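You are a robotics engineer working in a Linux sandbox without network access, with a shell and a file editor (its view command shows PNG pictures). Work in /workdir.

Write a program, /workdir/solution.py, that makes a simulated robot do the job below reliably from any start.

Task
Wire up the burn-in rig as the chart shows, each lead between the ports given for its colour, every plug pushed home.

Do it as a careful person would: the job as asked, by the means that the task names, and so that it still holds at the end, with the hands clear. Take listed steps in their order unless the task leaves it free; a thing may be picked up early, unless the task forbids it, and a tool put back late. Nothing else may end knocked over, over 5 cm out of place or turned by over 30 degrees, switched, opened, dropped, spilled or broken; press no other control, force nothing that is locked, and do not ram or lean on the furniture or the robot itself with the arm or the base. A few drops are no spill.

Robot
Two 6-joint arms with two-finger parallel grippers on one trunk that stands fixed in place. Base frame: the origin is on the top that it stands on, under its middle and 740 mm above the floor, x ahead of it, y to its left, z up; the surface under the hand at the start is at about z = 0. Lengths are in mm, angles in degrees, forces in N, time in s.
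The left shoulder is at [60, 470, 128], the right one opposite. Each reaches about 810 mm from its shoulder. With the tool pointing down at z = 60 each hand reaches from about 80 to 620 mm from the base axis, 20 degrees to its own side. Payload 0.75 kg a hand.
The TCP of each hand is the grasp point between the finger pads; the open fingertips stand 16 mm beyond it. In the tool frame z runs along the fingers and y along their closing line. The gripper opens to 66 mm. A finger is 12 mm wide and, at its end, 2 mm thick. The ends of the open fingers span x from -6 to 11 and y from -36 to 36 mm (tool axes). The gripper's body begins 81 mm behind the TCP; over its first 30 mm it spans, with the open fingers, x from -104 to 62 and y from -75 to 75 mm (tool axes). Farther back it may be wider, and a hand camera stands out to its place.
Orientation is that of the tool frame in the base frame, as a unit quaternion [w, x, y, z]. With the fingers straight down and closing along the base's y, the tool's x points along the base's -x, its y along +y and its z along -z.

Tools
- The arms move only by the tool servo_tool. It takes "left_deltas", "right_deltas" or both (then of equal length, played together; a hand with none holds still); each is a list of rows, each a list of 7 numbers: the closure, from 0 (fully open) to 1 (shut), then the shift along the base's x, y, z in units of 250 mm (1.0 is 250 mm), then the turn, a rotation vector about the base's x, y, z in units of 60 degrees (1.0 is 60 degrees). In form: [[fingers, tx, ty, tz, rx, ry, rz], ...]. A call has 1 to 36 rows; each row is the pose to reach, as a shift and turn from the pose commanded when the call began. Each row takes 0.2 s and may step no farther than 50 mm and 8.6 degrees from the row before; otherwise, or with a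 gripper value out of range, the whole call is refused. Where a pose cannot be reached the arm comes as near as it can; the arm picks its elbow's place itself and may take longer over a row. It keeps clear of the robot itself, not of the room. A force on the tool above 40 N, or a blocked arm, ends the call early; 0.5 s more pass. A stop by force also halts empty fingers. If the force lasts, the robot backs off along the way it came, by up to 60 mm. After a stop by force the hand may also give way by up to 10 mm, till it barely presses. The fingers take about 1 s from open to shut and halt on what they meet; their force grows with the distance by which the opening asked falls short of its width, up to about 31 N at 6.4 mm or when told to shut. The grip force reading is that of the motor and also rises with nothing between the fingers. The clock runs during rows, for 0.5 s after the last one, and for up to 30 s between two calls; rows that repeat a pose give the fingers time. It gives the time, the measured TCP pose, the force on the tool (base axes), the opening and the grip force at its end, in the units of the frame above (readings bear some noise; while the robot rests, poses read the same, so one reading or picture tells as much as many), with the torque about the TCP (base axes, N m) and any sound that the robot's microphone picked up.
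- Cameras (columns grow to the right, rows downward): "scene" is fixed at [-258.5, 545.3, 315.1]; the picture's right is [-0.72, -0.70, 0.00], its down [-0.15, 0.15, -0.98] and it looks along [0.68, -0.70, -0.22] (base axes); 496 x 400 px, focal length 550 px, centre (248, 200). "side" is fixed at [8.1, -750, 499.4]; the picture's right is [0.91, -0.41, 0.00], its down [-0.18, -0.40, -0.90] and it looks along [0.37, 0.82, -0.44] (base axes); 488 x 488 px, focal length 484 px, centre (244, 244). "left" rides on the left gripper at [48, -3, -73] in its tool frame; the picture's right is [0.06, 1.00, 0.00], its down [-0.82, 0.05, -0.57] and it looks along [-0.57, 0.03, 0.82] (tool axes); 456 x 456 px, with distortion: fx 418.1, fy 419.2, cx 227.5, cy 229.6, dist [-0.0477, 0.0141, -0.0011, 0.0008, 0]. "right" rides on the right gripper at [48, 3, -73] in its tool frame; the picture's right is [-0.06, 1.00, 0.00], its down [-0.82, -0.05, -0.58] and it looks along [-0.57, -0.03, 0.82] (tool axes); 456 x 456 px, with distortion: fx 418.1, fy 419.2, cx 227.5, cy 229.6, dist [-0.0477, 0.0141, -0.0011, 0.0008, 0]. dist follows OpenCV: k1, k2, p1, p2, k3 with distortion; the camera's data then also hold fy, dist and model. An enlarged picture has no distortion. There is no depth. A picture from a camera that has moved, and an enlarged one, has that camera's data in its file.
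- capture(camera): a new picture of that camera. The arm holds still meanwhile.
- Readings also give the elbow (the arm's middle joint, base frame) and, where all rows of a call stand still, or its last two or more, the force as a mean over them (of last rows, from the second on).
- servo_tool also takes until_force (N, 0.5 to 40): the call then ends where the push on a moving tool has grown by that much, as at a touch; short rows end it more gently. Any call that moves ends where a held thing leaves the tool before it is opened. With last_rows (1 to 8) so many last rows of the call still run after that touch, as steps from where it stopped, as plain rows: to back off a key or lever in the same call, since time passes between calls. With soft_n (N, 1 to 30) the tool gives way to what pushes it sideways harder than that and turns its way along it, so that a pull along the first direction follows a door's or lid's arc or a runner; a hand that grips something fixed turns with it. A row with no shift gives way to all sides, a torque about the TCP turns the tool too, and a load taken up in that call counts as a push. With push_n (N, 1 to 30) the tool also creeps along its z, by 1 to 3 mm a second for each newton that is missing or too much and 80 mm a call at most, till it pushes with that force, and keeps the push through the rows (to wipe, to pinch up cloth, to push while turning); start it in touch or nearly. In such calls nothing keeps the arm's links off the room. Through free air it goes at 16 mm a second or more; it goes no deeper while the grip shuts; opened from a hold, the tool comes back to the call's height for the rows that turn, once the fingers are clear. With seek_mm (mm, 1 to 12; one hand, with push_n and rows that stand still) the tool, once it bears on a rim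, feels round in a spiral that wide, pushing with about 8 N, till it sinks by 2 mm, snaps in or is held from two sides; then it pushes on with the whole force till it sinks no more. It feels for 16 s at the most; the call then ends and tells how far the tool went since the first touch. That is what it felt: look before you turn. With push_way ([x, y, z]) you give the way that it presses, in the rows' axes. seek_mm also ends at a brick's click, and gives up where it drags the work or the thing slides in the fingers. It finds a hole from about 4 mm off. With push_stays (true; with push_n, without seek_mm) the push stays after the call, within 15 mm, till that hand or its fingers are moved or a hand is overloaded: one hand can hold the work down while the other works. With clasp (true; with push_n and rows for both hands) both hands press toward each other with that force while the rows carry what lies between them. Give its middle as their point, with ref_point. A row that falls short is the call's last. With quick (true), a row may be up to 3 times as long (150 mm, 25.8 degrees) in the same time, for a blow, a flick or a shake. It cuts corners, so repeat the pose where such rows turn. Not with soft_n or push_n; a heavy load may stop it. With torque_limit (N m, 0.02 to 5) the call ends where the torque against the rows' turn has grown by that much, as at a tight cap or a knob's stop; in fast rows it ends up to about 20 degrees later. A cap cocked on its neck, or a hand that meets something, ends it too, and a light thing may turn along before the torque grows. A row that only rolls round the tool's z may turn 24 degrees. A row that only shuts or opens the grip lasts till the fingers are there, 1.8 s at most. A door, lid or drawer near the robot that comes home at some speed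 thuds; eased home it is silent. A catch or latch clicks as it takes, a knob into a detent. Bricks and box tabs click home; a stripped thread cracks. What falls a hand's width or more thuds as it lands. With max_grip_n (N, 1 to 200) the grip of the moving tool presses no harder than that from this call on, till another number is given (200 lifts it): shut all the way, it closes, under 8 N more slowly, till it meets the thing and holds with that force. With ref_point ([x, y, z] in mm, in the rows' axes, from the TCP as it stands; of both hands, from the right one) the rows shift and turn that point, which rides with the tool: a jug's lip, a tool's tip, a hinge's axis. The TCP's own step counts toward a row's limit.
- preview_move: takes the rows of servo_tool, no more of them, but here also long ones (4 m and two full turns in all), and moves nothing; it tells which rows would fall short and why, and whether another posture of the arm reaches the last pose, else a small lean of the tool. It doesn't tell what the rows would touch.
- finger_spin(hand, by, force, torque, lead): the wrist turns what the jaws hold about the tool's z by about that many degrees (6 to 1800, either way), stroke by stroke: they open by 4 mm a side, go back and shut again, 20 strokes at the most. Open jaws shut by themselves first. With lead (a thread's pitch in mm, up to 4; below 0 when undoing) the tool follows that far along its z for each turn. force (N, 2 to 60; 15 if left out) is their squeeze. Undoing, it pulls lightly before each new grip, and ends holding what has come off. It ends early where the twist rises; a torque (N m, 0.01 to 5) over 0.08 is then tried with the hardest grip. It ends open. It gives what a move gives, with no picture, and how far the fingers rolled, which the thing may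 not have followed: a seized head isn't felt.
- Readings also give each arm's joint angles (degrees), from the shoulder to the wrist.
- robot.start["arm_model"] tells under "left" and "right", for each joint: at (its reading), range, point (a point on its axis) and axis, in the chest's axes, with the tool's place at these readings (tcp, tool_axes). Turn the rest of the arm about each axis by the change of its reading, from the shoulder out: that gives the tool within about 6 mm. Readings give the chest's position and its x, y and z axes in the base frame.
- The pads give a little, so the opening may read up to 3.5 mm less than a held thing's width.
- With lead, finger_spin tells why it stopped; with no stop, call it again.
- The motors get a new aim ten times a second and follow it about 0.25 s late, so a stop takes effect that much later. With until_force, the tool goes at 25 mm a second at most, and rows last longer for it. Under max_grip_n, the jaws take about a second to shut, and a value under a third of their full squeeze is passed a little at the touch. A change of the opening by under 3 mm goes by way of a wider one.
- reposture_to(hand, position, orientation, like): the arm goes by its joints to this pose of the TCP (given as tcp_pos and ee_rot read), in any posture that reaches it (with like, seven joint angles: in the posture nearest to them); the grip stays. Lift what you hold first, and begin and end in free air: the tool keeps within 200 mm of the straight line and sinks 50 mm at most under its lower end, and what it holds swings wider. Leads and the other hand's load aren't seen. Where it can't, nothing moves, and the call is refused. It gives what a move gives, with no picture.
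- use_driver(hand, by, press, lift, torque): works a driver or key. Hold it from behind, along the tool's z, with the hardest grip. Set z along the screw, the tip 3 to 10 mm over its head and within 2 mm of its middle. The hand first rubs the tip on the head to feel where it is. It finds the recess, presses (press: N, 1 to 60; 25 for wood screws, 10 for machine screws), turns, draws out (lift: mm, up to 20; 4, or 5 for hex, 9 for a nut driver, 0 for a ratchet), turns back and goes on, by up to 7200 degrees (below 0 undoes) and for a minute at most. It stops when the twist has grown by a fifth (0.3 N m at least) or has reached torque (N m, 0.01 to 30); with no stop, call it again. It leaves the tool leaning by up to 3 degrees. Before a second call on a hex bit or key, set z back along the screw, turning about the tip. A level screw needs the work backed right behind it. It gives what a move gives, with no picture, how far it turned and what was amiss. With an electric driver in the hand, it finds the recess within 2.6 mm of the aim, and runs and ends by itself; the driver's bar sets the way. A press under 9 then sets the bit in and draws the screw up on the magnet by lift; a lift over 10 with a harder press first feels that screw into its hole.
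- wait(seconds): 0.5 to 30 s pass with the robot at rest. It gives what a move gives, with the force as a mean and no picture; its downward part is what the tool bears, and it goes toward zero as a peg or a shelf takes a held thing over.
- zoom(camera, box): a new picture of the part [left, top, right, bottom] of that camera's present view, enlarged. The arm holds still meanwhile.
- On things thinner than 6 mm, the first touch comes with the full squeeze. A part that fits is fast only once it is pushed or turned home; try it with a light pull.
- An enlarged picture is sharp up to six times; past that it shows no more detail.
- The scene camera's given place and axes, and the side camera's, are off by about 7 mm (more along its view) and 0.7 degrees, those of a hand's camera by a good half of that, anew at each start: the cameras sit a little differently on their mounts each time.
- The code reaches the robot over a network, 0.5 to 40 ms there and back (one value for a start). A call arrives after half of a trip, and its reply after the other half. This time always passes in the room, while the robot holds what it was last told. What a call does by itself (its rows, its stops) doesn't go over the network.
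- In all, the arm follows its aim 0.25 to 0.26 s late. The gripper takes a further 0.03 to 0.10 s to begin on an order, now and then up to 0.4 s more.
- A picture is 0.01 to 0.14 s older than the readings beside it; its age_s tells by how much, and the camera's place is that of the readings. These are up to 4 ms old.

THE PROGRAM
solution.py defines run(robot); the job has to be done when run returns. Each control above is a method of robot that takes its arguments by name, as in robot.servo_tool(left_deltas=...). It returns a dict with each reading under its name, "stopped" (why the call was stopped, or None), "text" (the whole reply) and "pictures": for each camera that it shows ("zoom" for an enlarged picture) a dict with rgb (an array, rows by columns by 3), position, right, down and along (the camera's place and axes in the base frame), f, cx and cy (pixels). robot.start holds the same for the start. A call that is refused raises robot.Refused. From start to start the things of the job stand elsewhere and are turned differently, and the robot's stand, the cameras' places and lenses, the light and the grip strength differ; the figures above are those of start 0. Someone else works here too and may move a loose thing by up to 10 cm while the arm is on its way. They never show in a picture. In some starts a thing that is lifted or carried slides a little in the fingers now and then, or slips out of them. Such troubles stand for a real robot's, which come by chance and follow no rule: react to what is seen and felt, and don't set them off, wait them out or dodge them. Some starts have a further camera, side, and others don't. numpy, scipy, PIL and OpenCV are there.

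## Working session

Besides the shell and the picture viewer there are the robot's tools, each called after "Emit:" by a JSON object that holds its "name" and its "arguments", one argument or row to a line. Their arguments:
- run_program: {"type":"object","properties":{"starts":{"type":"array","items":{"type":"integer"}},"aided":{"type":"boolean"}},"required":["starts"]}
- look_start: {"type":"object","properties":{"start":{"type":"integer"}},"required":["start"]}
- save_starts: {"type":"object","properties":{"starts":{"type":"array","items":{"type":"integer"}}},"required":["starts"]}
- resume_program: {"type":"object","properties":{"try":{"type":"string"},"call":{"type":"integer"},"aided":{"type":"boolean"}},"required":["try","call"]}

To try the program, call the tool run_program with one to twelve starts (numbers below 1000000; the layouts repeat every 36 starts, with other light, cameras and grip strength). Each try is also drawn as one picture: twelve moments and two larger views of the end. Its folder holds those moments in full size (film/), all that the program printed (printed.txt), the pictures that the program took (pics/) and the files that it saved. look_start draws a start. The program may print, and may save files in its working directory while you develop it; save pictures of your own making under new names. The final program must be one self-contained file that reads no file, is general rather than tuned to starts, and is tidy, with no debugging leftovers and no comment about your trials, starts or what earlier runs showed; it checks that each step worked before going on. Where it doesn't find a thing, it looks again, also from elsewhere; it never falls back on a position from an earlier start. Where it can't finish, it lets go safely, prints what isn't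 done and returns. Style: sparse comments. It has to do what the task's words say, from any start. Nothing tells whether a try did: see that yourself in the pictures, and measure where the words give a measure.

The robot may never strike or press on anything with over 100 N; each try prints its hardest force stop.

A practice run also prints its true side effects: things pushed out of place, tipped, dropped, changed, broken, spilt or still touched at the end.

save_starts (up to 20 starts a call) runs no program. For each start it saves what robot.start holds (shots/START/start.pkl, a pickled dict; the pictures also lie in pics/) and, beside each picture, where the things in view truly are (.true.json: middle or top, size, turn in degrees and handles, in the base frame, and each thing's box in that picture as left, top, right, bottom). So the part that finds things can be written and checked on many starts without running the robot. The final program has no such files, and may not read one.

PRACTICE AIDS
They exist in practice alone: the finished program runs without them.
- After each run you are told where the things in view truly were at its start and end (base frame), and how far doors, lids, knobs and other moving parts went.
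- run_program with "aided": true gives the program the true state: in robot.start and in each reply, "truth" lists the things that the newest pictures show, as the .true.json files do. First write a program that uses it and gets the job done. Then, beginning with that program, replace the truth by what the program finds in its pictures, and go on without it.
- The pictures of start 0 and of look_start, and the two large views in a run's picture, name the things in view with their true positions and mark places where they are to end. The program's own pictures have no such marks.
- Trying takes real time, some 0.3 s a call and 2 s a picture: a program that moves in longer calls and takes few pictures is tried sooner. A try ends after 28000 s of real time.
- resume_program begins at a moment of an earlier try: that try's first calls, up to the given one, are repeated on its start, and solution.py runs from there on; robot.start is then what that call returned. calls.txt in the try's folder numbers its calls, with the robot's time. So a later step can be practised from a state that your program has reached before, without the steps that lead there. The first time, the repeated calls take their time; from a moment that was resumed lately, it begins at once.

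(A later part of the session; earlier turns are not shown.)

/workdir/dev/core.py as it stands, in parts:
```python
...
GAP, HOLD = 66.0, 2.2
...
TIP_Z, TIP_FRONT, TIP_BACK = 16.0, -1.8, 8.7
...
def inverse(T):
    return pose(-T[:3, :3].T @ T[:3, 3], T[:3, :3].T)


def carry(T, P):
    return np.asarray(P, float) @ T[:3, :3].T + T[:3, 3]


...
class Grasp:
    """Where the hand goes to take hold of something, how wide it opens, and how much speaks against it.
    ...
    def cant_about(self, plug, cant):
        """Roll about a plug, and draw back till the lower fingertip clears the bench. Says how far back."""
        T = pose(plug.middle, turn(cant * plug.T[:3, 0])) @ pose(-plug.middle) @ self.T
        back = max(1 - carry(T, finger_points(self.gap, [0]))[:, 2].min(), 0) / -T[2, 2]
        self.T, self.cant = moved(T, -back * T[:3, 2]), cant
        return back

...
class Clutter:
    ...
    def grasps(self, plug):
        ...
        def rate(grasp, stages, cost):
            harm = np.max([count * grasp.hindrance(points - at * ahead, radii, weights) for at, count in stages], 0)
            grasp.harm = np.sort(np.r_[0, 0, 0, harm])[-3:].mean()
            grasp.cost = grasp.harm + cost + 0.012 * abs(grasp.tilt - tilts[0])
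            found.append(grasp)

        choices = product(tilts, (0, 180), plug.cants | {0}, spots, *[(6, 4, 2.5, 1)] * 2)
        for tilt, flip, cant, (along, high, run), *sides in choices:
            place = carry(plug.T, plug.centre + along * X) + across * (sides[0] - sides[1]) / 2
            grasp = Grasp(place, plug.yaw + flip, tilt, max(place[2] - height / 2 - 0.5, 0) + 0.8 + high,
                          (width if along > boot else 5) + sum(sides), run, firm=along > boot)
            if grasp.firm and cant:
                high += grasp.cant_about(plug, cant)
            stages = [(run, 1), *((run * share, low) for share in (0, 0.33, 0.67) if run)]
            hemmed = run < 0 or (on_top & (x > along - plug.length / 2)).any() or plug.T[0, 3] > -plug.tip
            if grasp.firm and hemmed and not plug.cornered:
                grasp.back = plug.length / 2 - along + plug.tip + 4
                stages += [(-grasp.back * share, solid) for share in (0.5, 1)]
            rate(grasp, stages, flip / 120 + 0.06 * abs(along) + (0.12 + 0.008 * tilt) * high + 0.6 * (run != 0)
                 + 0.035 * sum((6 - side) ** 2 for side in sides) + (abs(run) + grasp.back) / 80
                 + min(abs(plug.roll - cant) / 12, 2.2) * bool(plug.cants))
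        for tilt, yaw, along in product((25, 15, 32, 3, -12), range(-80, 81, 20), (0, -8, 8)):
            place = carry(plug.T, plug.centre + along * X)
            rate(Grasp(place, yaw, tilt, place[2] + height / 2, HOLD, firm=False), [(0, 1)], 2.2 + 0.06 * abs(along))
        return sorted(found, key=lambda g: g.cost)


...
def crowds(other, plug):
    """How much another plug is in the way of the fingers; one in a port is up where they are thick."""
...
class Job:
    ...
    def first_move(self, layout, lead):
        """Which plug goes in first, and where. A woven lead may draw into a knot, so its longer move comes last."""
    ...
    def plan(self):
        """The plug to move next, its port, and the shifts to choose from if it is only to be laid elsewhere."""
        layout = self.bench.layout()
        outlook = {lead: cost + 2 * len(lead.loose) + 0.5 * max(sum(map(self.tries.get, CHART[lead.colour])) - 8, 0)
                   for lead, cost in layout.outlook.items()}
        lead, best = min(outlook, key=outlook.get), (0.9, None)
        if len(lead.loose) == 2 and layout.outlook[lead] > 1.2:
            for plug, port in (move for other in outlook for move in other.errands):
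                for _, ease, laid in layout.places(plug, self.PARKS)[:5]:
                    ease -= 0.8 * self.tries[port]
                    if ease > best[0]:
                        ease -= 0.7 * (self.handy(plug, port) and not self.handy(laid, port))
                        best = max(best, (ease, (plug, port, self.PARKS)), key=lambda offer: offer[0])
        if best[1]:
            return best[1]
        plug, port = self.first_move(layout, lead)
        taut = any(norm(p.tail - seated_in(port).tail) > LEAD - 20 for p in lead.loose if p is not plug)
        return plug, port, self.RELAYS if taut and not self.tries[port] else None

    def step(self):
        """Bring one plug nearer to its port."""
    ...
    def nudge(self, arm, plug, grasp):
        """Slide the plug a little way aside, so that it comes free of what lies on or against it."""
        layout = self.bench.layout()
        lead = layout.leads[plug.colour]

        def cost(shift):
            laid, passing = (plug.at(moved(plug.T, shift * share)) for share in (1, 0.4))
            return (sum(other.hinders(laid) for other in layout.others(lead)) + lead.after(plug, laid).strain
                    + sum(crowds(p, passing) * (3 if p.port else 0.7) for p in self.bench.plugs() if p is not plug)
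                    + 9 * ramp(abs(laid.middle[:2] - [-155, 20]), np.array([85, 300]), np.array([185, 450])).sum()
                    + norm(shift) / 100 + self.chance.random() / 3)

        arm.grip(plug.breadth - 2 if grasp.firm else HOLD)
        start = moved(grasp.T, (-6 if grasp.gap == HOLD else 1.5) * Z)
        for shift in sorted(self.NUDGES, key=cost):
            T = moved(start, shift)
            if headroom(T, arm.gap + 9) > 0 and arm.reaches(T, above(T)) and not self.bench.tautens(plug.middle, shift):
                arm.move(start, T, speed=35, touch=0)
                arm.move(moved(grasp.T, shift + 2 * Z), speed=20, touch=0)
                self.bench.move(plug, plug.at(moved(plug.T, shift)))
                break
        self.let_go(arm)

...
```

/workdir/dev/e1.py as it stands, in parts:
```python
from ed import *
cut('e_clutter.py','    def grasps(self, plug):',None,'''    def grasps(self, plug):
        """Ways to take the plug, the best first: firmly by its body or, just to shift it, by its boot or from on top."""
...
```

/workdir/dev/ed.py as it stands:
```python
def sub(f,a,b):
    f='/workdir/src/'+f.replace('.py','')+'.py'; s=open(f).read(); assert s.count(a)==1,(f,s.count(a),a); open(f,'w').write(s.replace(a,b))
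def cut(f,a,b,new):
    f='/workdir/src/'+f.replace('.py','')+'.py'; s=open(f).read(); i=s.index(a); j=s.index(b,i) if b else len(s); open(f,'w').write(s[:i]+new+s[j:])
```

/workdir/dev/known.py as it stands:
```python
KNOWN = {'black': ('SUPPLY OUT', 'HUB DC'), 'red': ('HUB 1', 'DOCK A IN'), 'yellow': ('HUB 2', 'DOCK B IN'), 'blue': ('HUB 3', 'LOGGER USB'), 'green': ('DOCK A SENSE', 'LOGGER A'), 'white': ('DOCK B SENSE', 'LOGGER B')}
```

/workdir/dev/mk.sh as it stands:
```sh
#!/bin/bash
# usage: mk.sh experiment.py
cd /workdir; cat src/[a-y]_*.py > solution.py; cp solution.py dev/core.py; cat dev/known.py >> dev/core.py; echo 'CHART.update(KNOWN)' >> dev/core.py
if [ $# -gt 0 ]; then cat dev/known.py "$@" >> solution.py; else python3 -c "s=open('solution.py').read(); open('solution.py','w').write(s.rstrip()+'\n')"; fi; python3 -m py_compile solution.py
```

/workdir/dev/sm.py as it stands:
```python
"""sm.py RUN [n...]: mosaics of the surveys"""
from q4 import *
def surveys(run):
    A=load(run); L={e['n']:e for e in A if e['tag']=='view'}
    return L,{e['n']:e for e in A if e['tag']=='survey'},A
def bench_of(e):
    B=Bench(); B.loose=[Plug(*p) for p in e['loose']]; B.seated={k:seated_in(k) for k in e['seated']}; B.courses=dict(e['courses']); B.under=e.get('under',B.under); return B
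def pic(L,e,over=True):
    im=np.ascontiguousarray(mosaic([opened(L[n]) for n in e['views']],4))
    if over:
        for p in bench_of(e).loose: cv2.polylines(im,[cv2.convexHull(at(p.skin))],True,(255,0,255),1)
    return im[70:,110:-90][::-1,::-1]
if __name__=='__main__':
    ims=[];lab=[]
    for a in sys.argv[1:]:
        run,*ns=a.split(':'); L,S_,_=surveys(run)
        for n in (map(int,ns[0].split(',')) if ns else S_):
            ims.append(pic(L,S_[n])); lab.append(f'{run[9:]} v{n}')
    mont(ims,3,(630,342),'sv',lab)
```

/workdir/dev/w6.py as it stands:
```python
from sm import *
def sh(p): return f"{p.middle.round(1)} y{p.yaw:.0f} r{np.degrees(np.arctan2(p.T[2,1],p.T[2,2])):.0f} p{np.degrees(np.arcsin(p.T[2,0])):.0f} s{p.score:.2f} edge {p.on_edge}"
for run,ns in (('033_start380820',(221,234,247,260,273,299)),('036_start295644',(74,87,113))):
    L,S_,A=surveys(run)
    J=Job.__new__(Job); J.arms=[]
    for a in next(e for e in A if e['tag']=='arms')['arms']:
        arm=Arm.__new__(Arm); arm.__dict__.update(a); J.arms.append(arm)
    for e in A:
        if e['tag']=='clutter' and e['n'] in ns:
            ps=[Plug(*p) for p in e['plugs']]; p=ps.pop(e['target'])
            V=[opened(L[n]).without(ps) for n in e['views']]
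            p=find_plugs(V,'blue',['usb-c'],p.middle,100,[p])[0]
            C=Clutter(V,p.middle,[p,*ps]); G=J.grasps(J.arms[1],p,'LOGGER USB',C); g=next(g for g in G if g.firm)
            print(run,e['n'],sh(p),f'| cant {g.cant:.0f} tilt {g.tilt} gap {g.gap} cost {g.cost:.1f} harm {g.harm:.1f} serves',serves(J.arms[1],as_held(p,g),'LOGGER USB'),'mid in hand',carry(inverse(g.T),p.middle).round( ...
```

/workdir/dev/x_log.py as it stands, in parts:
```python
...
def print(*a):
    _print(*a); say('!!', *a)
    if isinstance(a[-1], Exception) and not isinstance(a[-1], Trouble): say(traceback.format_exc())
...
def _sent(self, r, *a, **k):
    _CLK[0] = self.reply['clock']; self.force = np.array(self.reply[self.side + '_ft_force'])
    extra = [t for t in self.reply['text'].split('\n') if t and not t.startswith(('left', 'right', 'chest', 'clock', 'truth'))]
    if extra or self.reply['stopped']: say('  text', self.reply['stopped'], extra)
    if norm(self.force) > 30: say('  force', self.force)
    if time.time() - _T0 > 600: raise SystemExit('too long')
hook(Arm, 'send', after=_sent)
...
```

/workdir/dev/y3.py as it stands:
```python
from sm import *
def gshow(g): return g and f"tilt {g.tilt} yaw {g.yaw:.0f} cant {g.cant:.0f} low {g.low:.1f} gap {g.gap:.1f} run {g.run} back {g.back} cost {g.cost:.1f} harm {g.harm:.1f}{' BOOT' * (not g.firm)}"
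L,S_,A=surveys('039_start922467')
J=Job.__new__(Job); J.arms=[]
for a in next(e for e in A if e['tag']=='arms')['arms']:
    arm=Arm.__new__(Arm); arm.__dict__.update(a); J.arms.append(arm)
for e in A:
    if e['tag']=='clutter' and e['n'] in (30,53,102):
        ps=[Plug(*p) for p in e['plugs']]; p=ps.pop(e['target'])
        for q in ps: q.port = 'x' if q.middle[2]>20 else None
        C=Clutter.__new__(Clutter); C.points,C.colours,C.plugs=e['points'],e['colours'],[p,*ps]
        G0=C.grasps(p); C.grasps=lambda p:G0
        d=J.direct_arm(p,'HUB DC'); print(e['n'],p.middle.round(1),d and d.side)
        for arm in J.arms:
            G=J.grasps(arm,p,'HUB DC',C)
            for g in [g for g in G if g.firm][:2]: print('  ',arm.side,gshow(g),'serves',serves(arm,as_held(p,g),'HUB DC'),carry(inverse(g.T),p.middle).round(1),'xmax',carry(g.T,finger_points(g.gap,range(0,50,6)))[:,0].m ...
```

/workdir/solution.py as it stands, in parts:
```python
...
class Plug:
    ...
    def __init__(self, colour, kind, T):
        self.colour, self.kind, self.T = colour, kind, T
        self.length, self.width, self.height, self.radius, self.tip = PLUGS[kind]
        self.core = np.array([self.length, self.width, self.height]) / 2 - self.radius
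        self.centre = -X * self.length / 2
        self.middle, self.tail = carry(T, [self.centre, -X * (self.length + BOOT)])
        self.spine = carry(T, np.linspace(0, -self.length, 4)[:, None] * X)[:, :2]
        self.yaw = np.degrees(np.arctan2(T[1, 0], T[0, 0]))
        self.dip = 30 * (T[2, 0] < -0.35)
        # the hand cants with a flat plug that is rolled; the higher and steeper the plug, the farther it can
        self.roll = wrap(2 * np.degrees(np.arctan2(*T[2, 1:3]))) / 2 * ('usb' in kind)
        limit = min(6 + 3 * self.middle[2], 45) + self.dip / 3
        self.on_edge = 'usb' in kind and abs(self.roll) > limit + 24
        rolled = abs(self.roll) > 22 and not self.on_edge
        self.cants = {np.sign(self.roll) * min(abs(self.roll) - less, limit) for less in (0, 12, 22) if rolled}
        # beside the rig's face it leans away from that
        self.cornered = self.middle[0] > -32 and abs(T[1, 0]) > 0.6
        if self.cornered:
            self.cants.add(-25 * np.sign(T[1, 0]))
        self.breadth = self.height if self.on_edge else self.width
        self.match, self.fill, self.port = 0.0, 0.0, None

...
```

```bash
cd /workdir/dev && python3 - <<'E'
from ed import *
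sub('e_clutter', '''            if grasp.firm and cant:
                high += grasp.cant_about(plug, cant)
''', '''            if cant:
                high += grasp.cant_about(plug, cant)
                if carry(inverse(grasp.T), place)[2] > TIP_Z + 0.5:
                    continue
''')
sub('e_clutter', "2.2) * bool(plug.cants))", "2.2) * bool(plug.cants and grasp.firm))")
sub('e_clutter', '''            rate(Grasp(place, yaw, tilt, place[2] + height / 2, HOLD, firm=False), [(0, 1)], 2.2 + 0.06 * abs(along))
''', '''            grasp = Grasp(place, yaw, tilt, place[2] + height / 2, HOLD, firm=False)
            rate(grasp, [(0, 1)], 2.2 + 0.06 * abs(along) + 3 * plug.cornered)
''')
sub('g_job', "sorted(self.NUDGES, key=cost)", "sorted(self.NUDGES * (2 if plug.cornered else 1), key=cost)")
E
cd ..; dev/mk.sh; cd dev; sed -i 's/for g in \[g for g in G if g.firm\]\[:2\]/for g in [G[0]]+[g for g in G if g.cant][:2]/' y3.py; python3 y3.py & python3 w6.py > o1.txt; wait; cat o1.txt
```

```text
30 [-12.1   9.2   6. ] left
   left tilt 32 yaw 0 cant 0 low 12.8 gap 2.2 run 0 back 0 cost 16.3 harm 10.6 BOOT serves False [ 9.8  7.7 23.3] xmax -6.1
   left tilt 3 yaw -79 cant 25 low 0.8 gap 7.0 run 0 back 0 cost 20.6 harm 17.0 BOOT serves True [-19.5   0.   14. ] xmax -10.6
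   left tilt 15 yaw -79 cant 25 low 4.1 gap 18.5 run 0 back 0 cost 20.8 harm 17.0 serves True [ 3.3  0.8 16.6] xmax -4.2
   right tilt 25 yaw 40 cant 0 low 12.8 gap 2.2 run 0 back 0 cost 5.7 harm 0.1 BOOT serves False [ 3.8  6.9 25.8] xmax -0.9
   right tilt 3 yaw -79 cant 25 low 0.8 gap 7.0 run 0 back 0 cost 20.6 harm 17.0 BOOT serves False [-19.5   0.   14. ] xmax -10.6
   right tilt 15 yaw -79 cant 25 low 4.1 gap 18.5 run 0 back 0 cost 20.8 harm 17.0 serves False [ 3.3  0.8 16.6] xmax -4.2
53 [-7.6 15.4  5.2] left
   left tilt 32 yaw -20 cant 0 low 10.7 gap 2.2 run 0 back 0 cost 5.3 harm 0.0 BOOT serves True [ 7.8 -0.  23. ] xmax -3.1
   left tilt 3 yaw -78 cant 25 low 0.8 gap 15.0 run 0 back 0 cost 8.8 harm 6.5 BOOT serves True [-19.7   1.   16.9] xmax -4.2
   left tilt 15 yaw -78 cant 25 low 0.8 gap 15.0 run 0 back 0 cost 8.8 harm 6.5 BOOT serves True [-19.5  -1.   22. ] xmax -4.5
   right tilt 32 yaw -20 cant 0 low 10.7 gap 2.2 run 0 back 0 cost 5.3 harm 0.0 BOOT serves False [ 7.8 -0.  23. ] xmax -3.1
   right tilt 3 yaw -78 cant 25 low 0.8 gap 15.0 run 0 back 0 cost 8.8 harm 6.5 BOOT serves False [-19.7   1.   16.9] xmax -4.2
   right tilt 3 yaw 102 cant 25 low 0.8 gap 15.0 run 0 back 0 cost 10.3 harm 6.5 BOOT serves False [26.2 -1.  14.5] xmax -2.5
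102 [-7.8 12.2  5.5] left
   left tilt 32 yaw -20 cant 0 low 11.0 gap 2.2 run 0 back 0 cost 6.1 harm 0.8 BOOT serves True [ 7.8 -0.  23. ] xmax -3.2
   left tilt 15 yaw -79 cant 25 low 0.8 gap 13.5 run 0 back 0 cost 8.2 harm 5.8 BOOT serves True [-19.6  -1.7  20.8] xmax -3.5
   left tilt 3 yaw -79 cant 25 low 0.8 gap 11.5 run 0 back 0 cost 8.3 harm 5.8 BOOT serves True [-19.7  -0.7  14.8] xmax -3.1
   right tilt 32 yaw 20 cant 0 low 11.0 gap 2.2 run 0 back 0 cost 5.3 harm 0.0 BOOT serves False [ 7.8  0.  23. ] xmax -3.2
   right tilt 3 yaw -79 cant 25 low 0.8 gap 11.5 run 0 back 0 cost 8.3 harm 5.8 BOOT serves False [-19.7  -0.7  14.8] xmax -3.1
   right tilt 3 yaw 101 cant 25 low 0.8 gap 15.0 run 0 back 0 cost 9.6 harm 5.8 BOOT serves False [26.2 -1.  14. ] xmax -2.2
033_start380820 221 [-128.2 -211.7    8.1] y-5 r141 p1 s0.95 edge False | cant -30 tilt 3 gap 23 cost 1.4 harm 0.0 serves True mid in hand [ 3.3  1.  14.2] room 1.0
033_start380820 234 [-125.4 -199.4    7.4] y3 r152 p-0 s0.93 edge False | cant -28 tilt 3 gap 23 cost 0.8 harm 0.0 serves True mid in hand [ 3.2  1.  14.7] room 1.0
033_start380820 247 [-124.5 -187.7    8. ] y9 r-31 p-1 s0.94 edge False | cant -30 tilt 25 gap 21.5 cost 1.0 harm 0.0 serves True mid in hand [ 2.6  1.8 15.6] room 1.0
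033_start380820 260 [-145.2 -188.9    7.9] y9 r-38 p0 s0.94 edge False | cant -30 tilt 3 gap 23 cost 1.4 harm 0.0 serves True mid in hand [ 3.3  1.  14.3] room 1.0
033_start380820 273 [-144.9 -177.2    8. ] y19 r-36 p0 s0.90 edge False | cant -24 tilt 25 gap 21.5 cost 1.8 harm 0.2 serves True mid in hand [ 2.6  1.8 14.8] room 1.0
033_start380820 299 [ -62.5 -138.1    8.8] y-2 r-0 p-18 s0.89 edge False | cant 0 tilt 25 gap 25 cost 0.8 harm 0.8 serves True mid in hand [ 2.6  0.  14.2] room 4.6
036_start295644 74 [-109.3  -99.    13.3] y-34 r76 p-32 s0.84 edge False | cant 0 tilt 3 gap 25 cost 2.2 harm 0.0 serves True mid in hand [ 3.2  0.  12.1] room 9.1
036_start295644 87 [-104.6  -89.7   13.7] y-31 r77 p-33 s0.94 edge False | cant 0 tilt 3 gap 25 cost 2.2 harm 0.0 serves True mid in hand [ 3.2  0.  12.1] room 9.5
036_start295644 113 [ -94.3 -103.1   11.4] y-18 r55 p-16 s0.91 edge False | cant 0 tilt 25 gap 25 cost 2.2 harm 0.0 serves True mid in hand [ 2.6  0.  14.2] room 7.2
```

```bash
cd /workdir/dev && python3 - <<'E'
from ed import *
sub('g_job', '''        plug, port = self.first_move(layout, lead)
''', '''        plug, port = self.first_move(layout, lead)
        for neighbour, its_port in (move for other in outlook if other is not lead for move in other.errands):
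            if self.doubts[port] < -1 and self.tries[its_port] < self.tries[port] and crowds(plug, neighbour) > 0.3:
                return neighbour, its_port, self.RELAYS
''')
E
cd ..; dev/mk.sh; cd dev; python3 - <<'E'
from sm import *
L,S_,A=surveys('039_start922467')
for n,e in S_.items():
    B=bench_of(e)
    if len(B.loose)==2: a,b=B.loose; print(n,crowds(a,b),crowds(b,a),KDTree(a.skin).query(b.skin)[0].min())
E
```

```text
50 1.5 1.5 0.5655931752414303
61 0 0 166.43364100265006
69 0 0 164.8182873998926
77 1.5 1.3655690852265847 3.065276167572143
88 1.5 1.5 2.181162989810601
99 0.9791725976737726 0.9985283745946862 7.104615240708851
```

```bash
cd /workdir/dev && python3 - <<'E'
from ed import *
sub('g_job', "crowds(plug, neighbour) > 0.3", "crowds(neighbour, plug) > 0.3")
E
sed -i "s/, 'CABLE' \* g.by_cable) for g in .*/) for g in [g for g in r if g.cant][:2]])/" x_open.py; grep -n option x_open.py; sed -i 's/time.time() - _T0 > 600/time.time() - _T0 > 900/' x_log.py; cd ..; dev/mk.sh dev/x_log.py dev/x_open.py dev/x_res.py
```

```text
8:hook(Job, 'grasps', after=lambda s, r, *a: [say('   option', gshow(g)) for g in [g for g in r if g.cant][:2]])
```

Emit:
{"name": "resume_program", "arguments": {
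  "try": "037_start922467",
  "call": 441
}}

```text
start 922467: the program ran to its end; ended at 1095 s after 206 calls; force stops 0; side effects: rig black lead b is still touched; picture: runs/040_start922467/film.png
truly, at the start (base frame, mm): black lead middle [252.0, 173.0, 4.0]; black plug middle [369.0, 133.0, 6.0], turned -122.0 degrees; black plug middle [341.0, 99.0, 6.0], turned -113.0 degrees; red lead middle [309.0, -59.0, 2.0]; red plug middle [428.0, -79.0, 5.0], turned -111.0 degrees; red plug middle [413.0, -122.0, 5.0], turned -111.0 degrees; yellow lead middle [299.0, 182.0, 4.0]; yellow plug middle [401.0, 241.0, 5.0], turned -76.0 degrees; yellow plug middle [419.0, 197.0, 5.0], turned -71.0 degrees; blue lead middle [226.0, -209.0, 2.0]; blue plug middle [328.0, -146.0, 5.0], turned -69.0 degrees; blue plug middle [346.0, -188.0, 5.0], turned -69.0 degrees; green lead middle [254.0, 44.0, 2.0]; green plug middle [371.0, 11.0, 5.0], turned -117.0 degrees; green plug middle [350.0, -31.0, 5.0], turned -117.0 degrees; white lead middle [268.0, -317.0, 2.0]
truly, at the end (base frame, mm): black lead middle [398.0, 134.0, 17.0]; black plug middle [460.0, 219.0, 24.0], turned -86.0 degrees; black plug middle [461.0, 161.0, 24.0], turned -90.0 degrees; red lead middle [314.0, 97.0, 14.0]; red plug middle [459.0, 119.0, 24.0], turned -90.0 degrees; red plug middle [379.0, 39.0, 7.0], turned 64.0 degrees; yellow lead middle [396.0, 42.0, 22.0]; yellow plug middle [459.0, 77.0, 24.0], turned -90.0 degrees; yellow plug middle [459.0, -106.0, 24.0], turned -104.0 degrees; blue lead middle [226.0, -209.0, 2.0]; blue plug middle [328.0, -146.0, 5.0], turned -69.0 degrees; blue plug middle [346.0, -188.0, 5.0], turned -69.0 degrees; green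 lead middle [352.0, -152.0, 12.0]; green plug middle [463.0, -59.0, 24.0], turned -90.0 degrees; green plug middle [464.0, -246.0, 24.0], turned -90.0 degrees; white lead middle [268.0, -317.0, 2.0]
['stopped', 'text', 'clock', 'left_tcp_pos', 'left_ee_rot', 'left_ft_force', 'left_ft_torque', 'left_finger_gap', 'left_grip_force', 'left_joint angles', 'left_elbow', 'right_tcp_pos', 'right_ee_rot', 'right_ft_force', 'right_ft_torque', 'right_finger_gap', 'right_grip_force', 'right_joint angles', 'right_elbow', 'chest position', 'chest axes', 'taken', 'pictures', 'arm_model']
```

```bash
cd /workdir; cut -c1-160 runs/040*/say.txt | grep -v "  press \|under"
```

```text
[798s v12] begin [-475.5   34.    -1.2]
[798s v12] CHART ok
[826s v20] survey blac(-13,9,-75)
[826s v20] PLAN blac(-13,9,-75) HUB DC  outlook 5.3 real 77
[841s v23]   seen left black dc [-11.5, 8.8, 5.5] y-78 r12 p7 m0.65 f0.96
[841s v23]    option tilt 3 yaw -78 cant 25 low 0.8 gap 8.5 run 0 back 0 cost 20.2 harm 17.0 BOOT
[841s v23]    option tilt 15 yaw -78 cant 25 low 4.1 gap 17.0 run 0 back 0 cost 21.0 harm 17.0
[849s v24]   pick tilt 32 yaw 0 cant 0 low 12.0 gap 2.2 run 0 back 0 cost 16.4 harm 10.7 BOOT
[855s v24]   down [-15.4   1.   30.2] [-0.6 -0.6  0.4  0.1  0.  -0.1] [-2.8  3.   0.8]
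[855s v24]   NUDGE
[856s v24]   grip 2.2 2.6 0.0 low 12.4
[859s v24]   text None ['heard: pop']
[861s v24]   LAY blac(-61,53,-78,m0.00)
[861s v25]   before let go [-65.3  46.1  23.7] 2.6 [ 0.2  0.  -1.6]
[862s v25]   grip 11.3 11.6 0.1 low 6.3
[864s v26] check 7
[887s v32]   !! port DOCK A IN EMPTY
[894s v34]   PRESS DOCK B IN -0.6 yellow usb-c [-13.4, -73.3, 24.1] y-10 r4 p-1 m0.96 f1.00
[898s v34]   pick tilt 25 yaw -10 cant 0 low 19.9 gap 25.0 run 0 back 23.5 cost 0.3 harm 0.0
[902s v34]   down [-17.  -72.7  38.1] [-0.7  0.3  0.3  0.1  0.1 -0.2] [-3.7 -3.6 -0.5]
[903s v34]   grip 2.2 11.9 32.7 low 20.2
[908s v35]   before let go [-15.9 -74.6  38.4] 11.9 [-18.2  -1.6   3.2]
[911s v36]   !! port DOCK B IN kept
[917s v38] checked False
[932s v43] survey blac(-7,14,-81) redc(-28,60,-36)
[932s v43] PLAN blac(-7,14,-81) HUB DC  outlook 4.7 real 223
[944s v46]   seen left black dc [-7.0, 13.2, 5.1] y-84 r-3 p7 m0.79 f1.00
[944s v46]    option tilt 3 yaw -84 cant 25 low 0.8 gap 7.0 run 0 back 0 cost 3.6 harm 0.0 BOOT
[944s v46]    option tilt 3 yaw 96 cant 25 low 0.8 gap 7.0 run 0 back 0 cost 5.1 harm 0.0 BOOT
[949s v47]   pick tilt 3 yaw -84 cant 25 low 0.8 gap 7.0 run 0 back 0 cost 3.6 harm 0.0 BOOT
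[955s v47]   down [-16.   32.5  17.5] [-0.4  0.4  1.   0.2  0.1  0.2] [-4.1  4.5  0.7]
[955s v47]   NUDGE
[956s v47]   text stopped in row 1 (left hand): the held thing left the tool; the commanded pose is now the measured one ['stopped in row 1 (left hand): the hel
[956s v47]   grip 2.2 2.6 4.9 low 3.4
[960s v47]   LAY blac(-57,13,-84,m0.00)
[960s v48]   before let go [-65.2  33.4  18.1] 2.6 [ 0.6  1.  -1.9]
[962s v48]   grip 11.6 11.6 0.1 low 3.4
[996s v57] survey blac(-59,8,-108) redc(-56,63,-70,EDGE)
[996s v57] PLAN redc(-56,63,-70,EDGE) DOCK A IN  outlook 5.7 real 320
[1014s v60]   seen left red usb-c [-56.0, 62.2, 8.0] y-69 r91 p-6 m0.86 f1.00
[1018s v61]   pick tilt 3 yaw -69 cant 0 low 1.8 gap 17.0 run 0 back 0 cost 0.7 harm 0.4
[1021s v61]   down [-55.1  59.7  18.3] [ 0.   0.8  1.  -0.   0.2  0.2] [-1.1  2.5  3.1]
[1022s v61]   grip 9 8.9 2.5 low 2.7
[1023s v61]   grip 2.2 7.9 32.6 low 2.3
[1030s v61]   LAY redc(-107,74,-27,m0.00)
[1030s v62]   before let go [-108.9   68.6   18.8] 7.9 [ 0.6 -2.1 -0.3]
[1048s v68] survey blac(-34,6,-80) redc(-93,75,-43,EDGE)
[1048s v68] PLAN blac(-34,6,-80) HUB DC  outlook 6.1 real 407
[1067s v71]   seen left black dc [-33.4, 5.3, 5.2] y-83 r-0 p1 m0.93 f0.92
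[1072s v72]   pick tilt 15 yaw -83 cant 0 low 0.8 gap 22.0 run 0 back 0 cost 0.3 harm 0.0
[1076s v72]   down [-34.5   5.9  18.5] [ 0.4  0.8  0.2 -0.  -0.   0. ] [-3.9  3.9  0.2]
[1077s v72]   grip 10.5 11.6 5.0 low 1.0
[1078s v72]   grip 2.2 10.9 31.8 low 1.0
[1086s v73]   in hand [ 2.   0.1 -0.5  0.   2.  -0.1]  
[1094s v73]   text None ['heard: snap']
[1095s v73]   aims 2 [3.8 4.7] 
[1095s v73]   SEATED HUB DC 7
[1095s v73] !! too long
[1095s v73] END real 491
```

```bash
cd /workdir/dev && python3 - <<'E'
from ed import *
sub('d_plug', "        # beside the rig's face it leans away from that\n", "        # it also cants away from the rig where a plug lies along its face\n")
sub('g_job', '''        for neighbour, its_port in (move''', '''        # where nudging has not freed it, a plug that crowds it is taken away
        for neighbour, its_port in (move''')
E
cd ..; dev/mk.sh; diff old/solution_final_c.py solution.py; awk 'length>120{print FILENAME": "FNR": "length}' solution.py; grep -n "print(\|open(\|pickle\|imwrite\|KNOWN\|truth\|by_cable" solution.py; md5sum solution.py; cp solution.py old/solution_final_d.py; rm -rf old/src_d; cp -r src old/src_d; python3 -c "
print([(s,s%36) for s in [512895,150271, 796645, 915602, 616700, 125789, 774335, 588653, 39225, 72625, 577404, 286665]])"; ls runs | grep -c "512895\|150271\|796645\|915602\|616700\|125789\|774335\|588653\|39225\|72625\|577404\|286665"
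```

```text
767a768,771
>         # it also cants away from the rig where a plug lies along its face
>         self.cornered = self.middle[0] > -32 and abs(T[1, 0]) > 0.6
>         if self.cornered:
>             self.cants.add(-25 * np.sign(T[1, 0]))
945c949,950
<         return [p for p in plugs if p.score > 0.3 and all(norm(p.middle - q.middle) > 9 for q in taken)]
---
>         return [p for p in plugs if p.score > 0.3 and p.middle[0] < -3
>                 and all(norm(p.middle - q.middle) > 9 for q in taken)]
1097c1102
<             if grasp.firm and cant:
---
>             if cant:
1098a1104,1105
>                 if carry(inverse(grasp.T), place)[2] > TIP_Z + 0.5:
>                     continue
1100c1107,1108
<             if grasp.firm and (run < 0 or (on_top & (x > along - plug.length / 2)).any() or plug.T[0, 3] > -plug.tip):
---
>             hemmed = run < 0 or (on_top & (x > along - plug.length / 2)).any() or plug.T[0, 3] > -plug.tip
>             if grasp.firm and hemmed and not plug.cornered:
1105c1113
<                  + min(abs(plug.roll - cant) / 12, 2.2) * bool(plug.cants))
---
>                  + min(abs(plug.roll - cant) / 12, 2.2) * bool(plug.cants and grasp.firm))
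1108c1116,1117
<             rate(Grasp(place, yaw, tilt, place[2] + height / 2, HOLD, firm=False), [(0, 1)], 2.2 + 0.06 * abs(along))
---
>             grasp = Grasp(place, yaw, tilt, place[2] + height / 2, HOLD, firm=False)
>             rate(grasp, [(0, 1)], 2.2 + 0.06 * abs(along) + 3 * plug.cornered)
1544a1554,1555
>         if plug.cornered:
>             plug = plug.at(moved(plug.T, -40 * X))
1586a1598,1601
>         # where nudging has not freed it, a plug that crowds it is taken away
>         for neighbour, its_port in (move for other in outlook if other is not lead for move in other.errands):
>             if self.doubts[port] < -1 and self.tries[its_port] < self.tries[port] and crowds(neighbour, plug) > 0.3:
>                 return neighbour, its_port, self.RELAYS
1686,1687c1701,1703
<         back = grasp.back and not self.bench.tautens(plug.middle, -grasp.back * ahead)
<         clear = moved(arm.hand, -grasp.back * ahead + 1.5 * Z if back else -6 * ahead + 8 * Z)
---
>         back = -40 * X if plug.cornered else -grasp.back * ahead
>         slides = back.any() and not self.bench.tautens(plug.middle, back)
>         clear = moved(arm.hand, back + 1.5 * Z if slides else -6 * ahead + 8 * Z)
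1813c1829
<         for shift in sorted(self.NUDGES, key=cost):
---
>         for shift in sorted(self.NUDGES * (2 if plug.cornered else 1), key=cost):
1925:                print('Trying again:', trouble)
1936:        print('Stopped:', trouble)
1940:        print('Not done:', ', '.join(todo) or 'the last check of the plugs')
21100ed050589ea52c49e0a7158493c6  solution.py
[(512895, 3), (150271, 7), (796645, 1), (915602, 14), (616700, 20), (125789, 5), (774335, 11), (588653, 17), (39225, 21), (72625, 13), (577404, 0), (286665, 33)]
0
```

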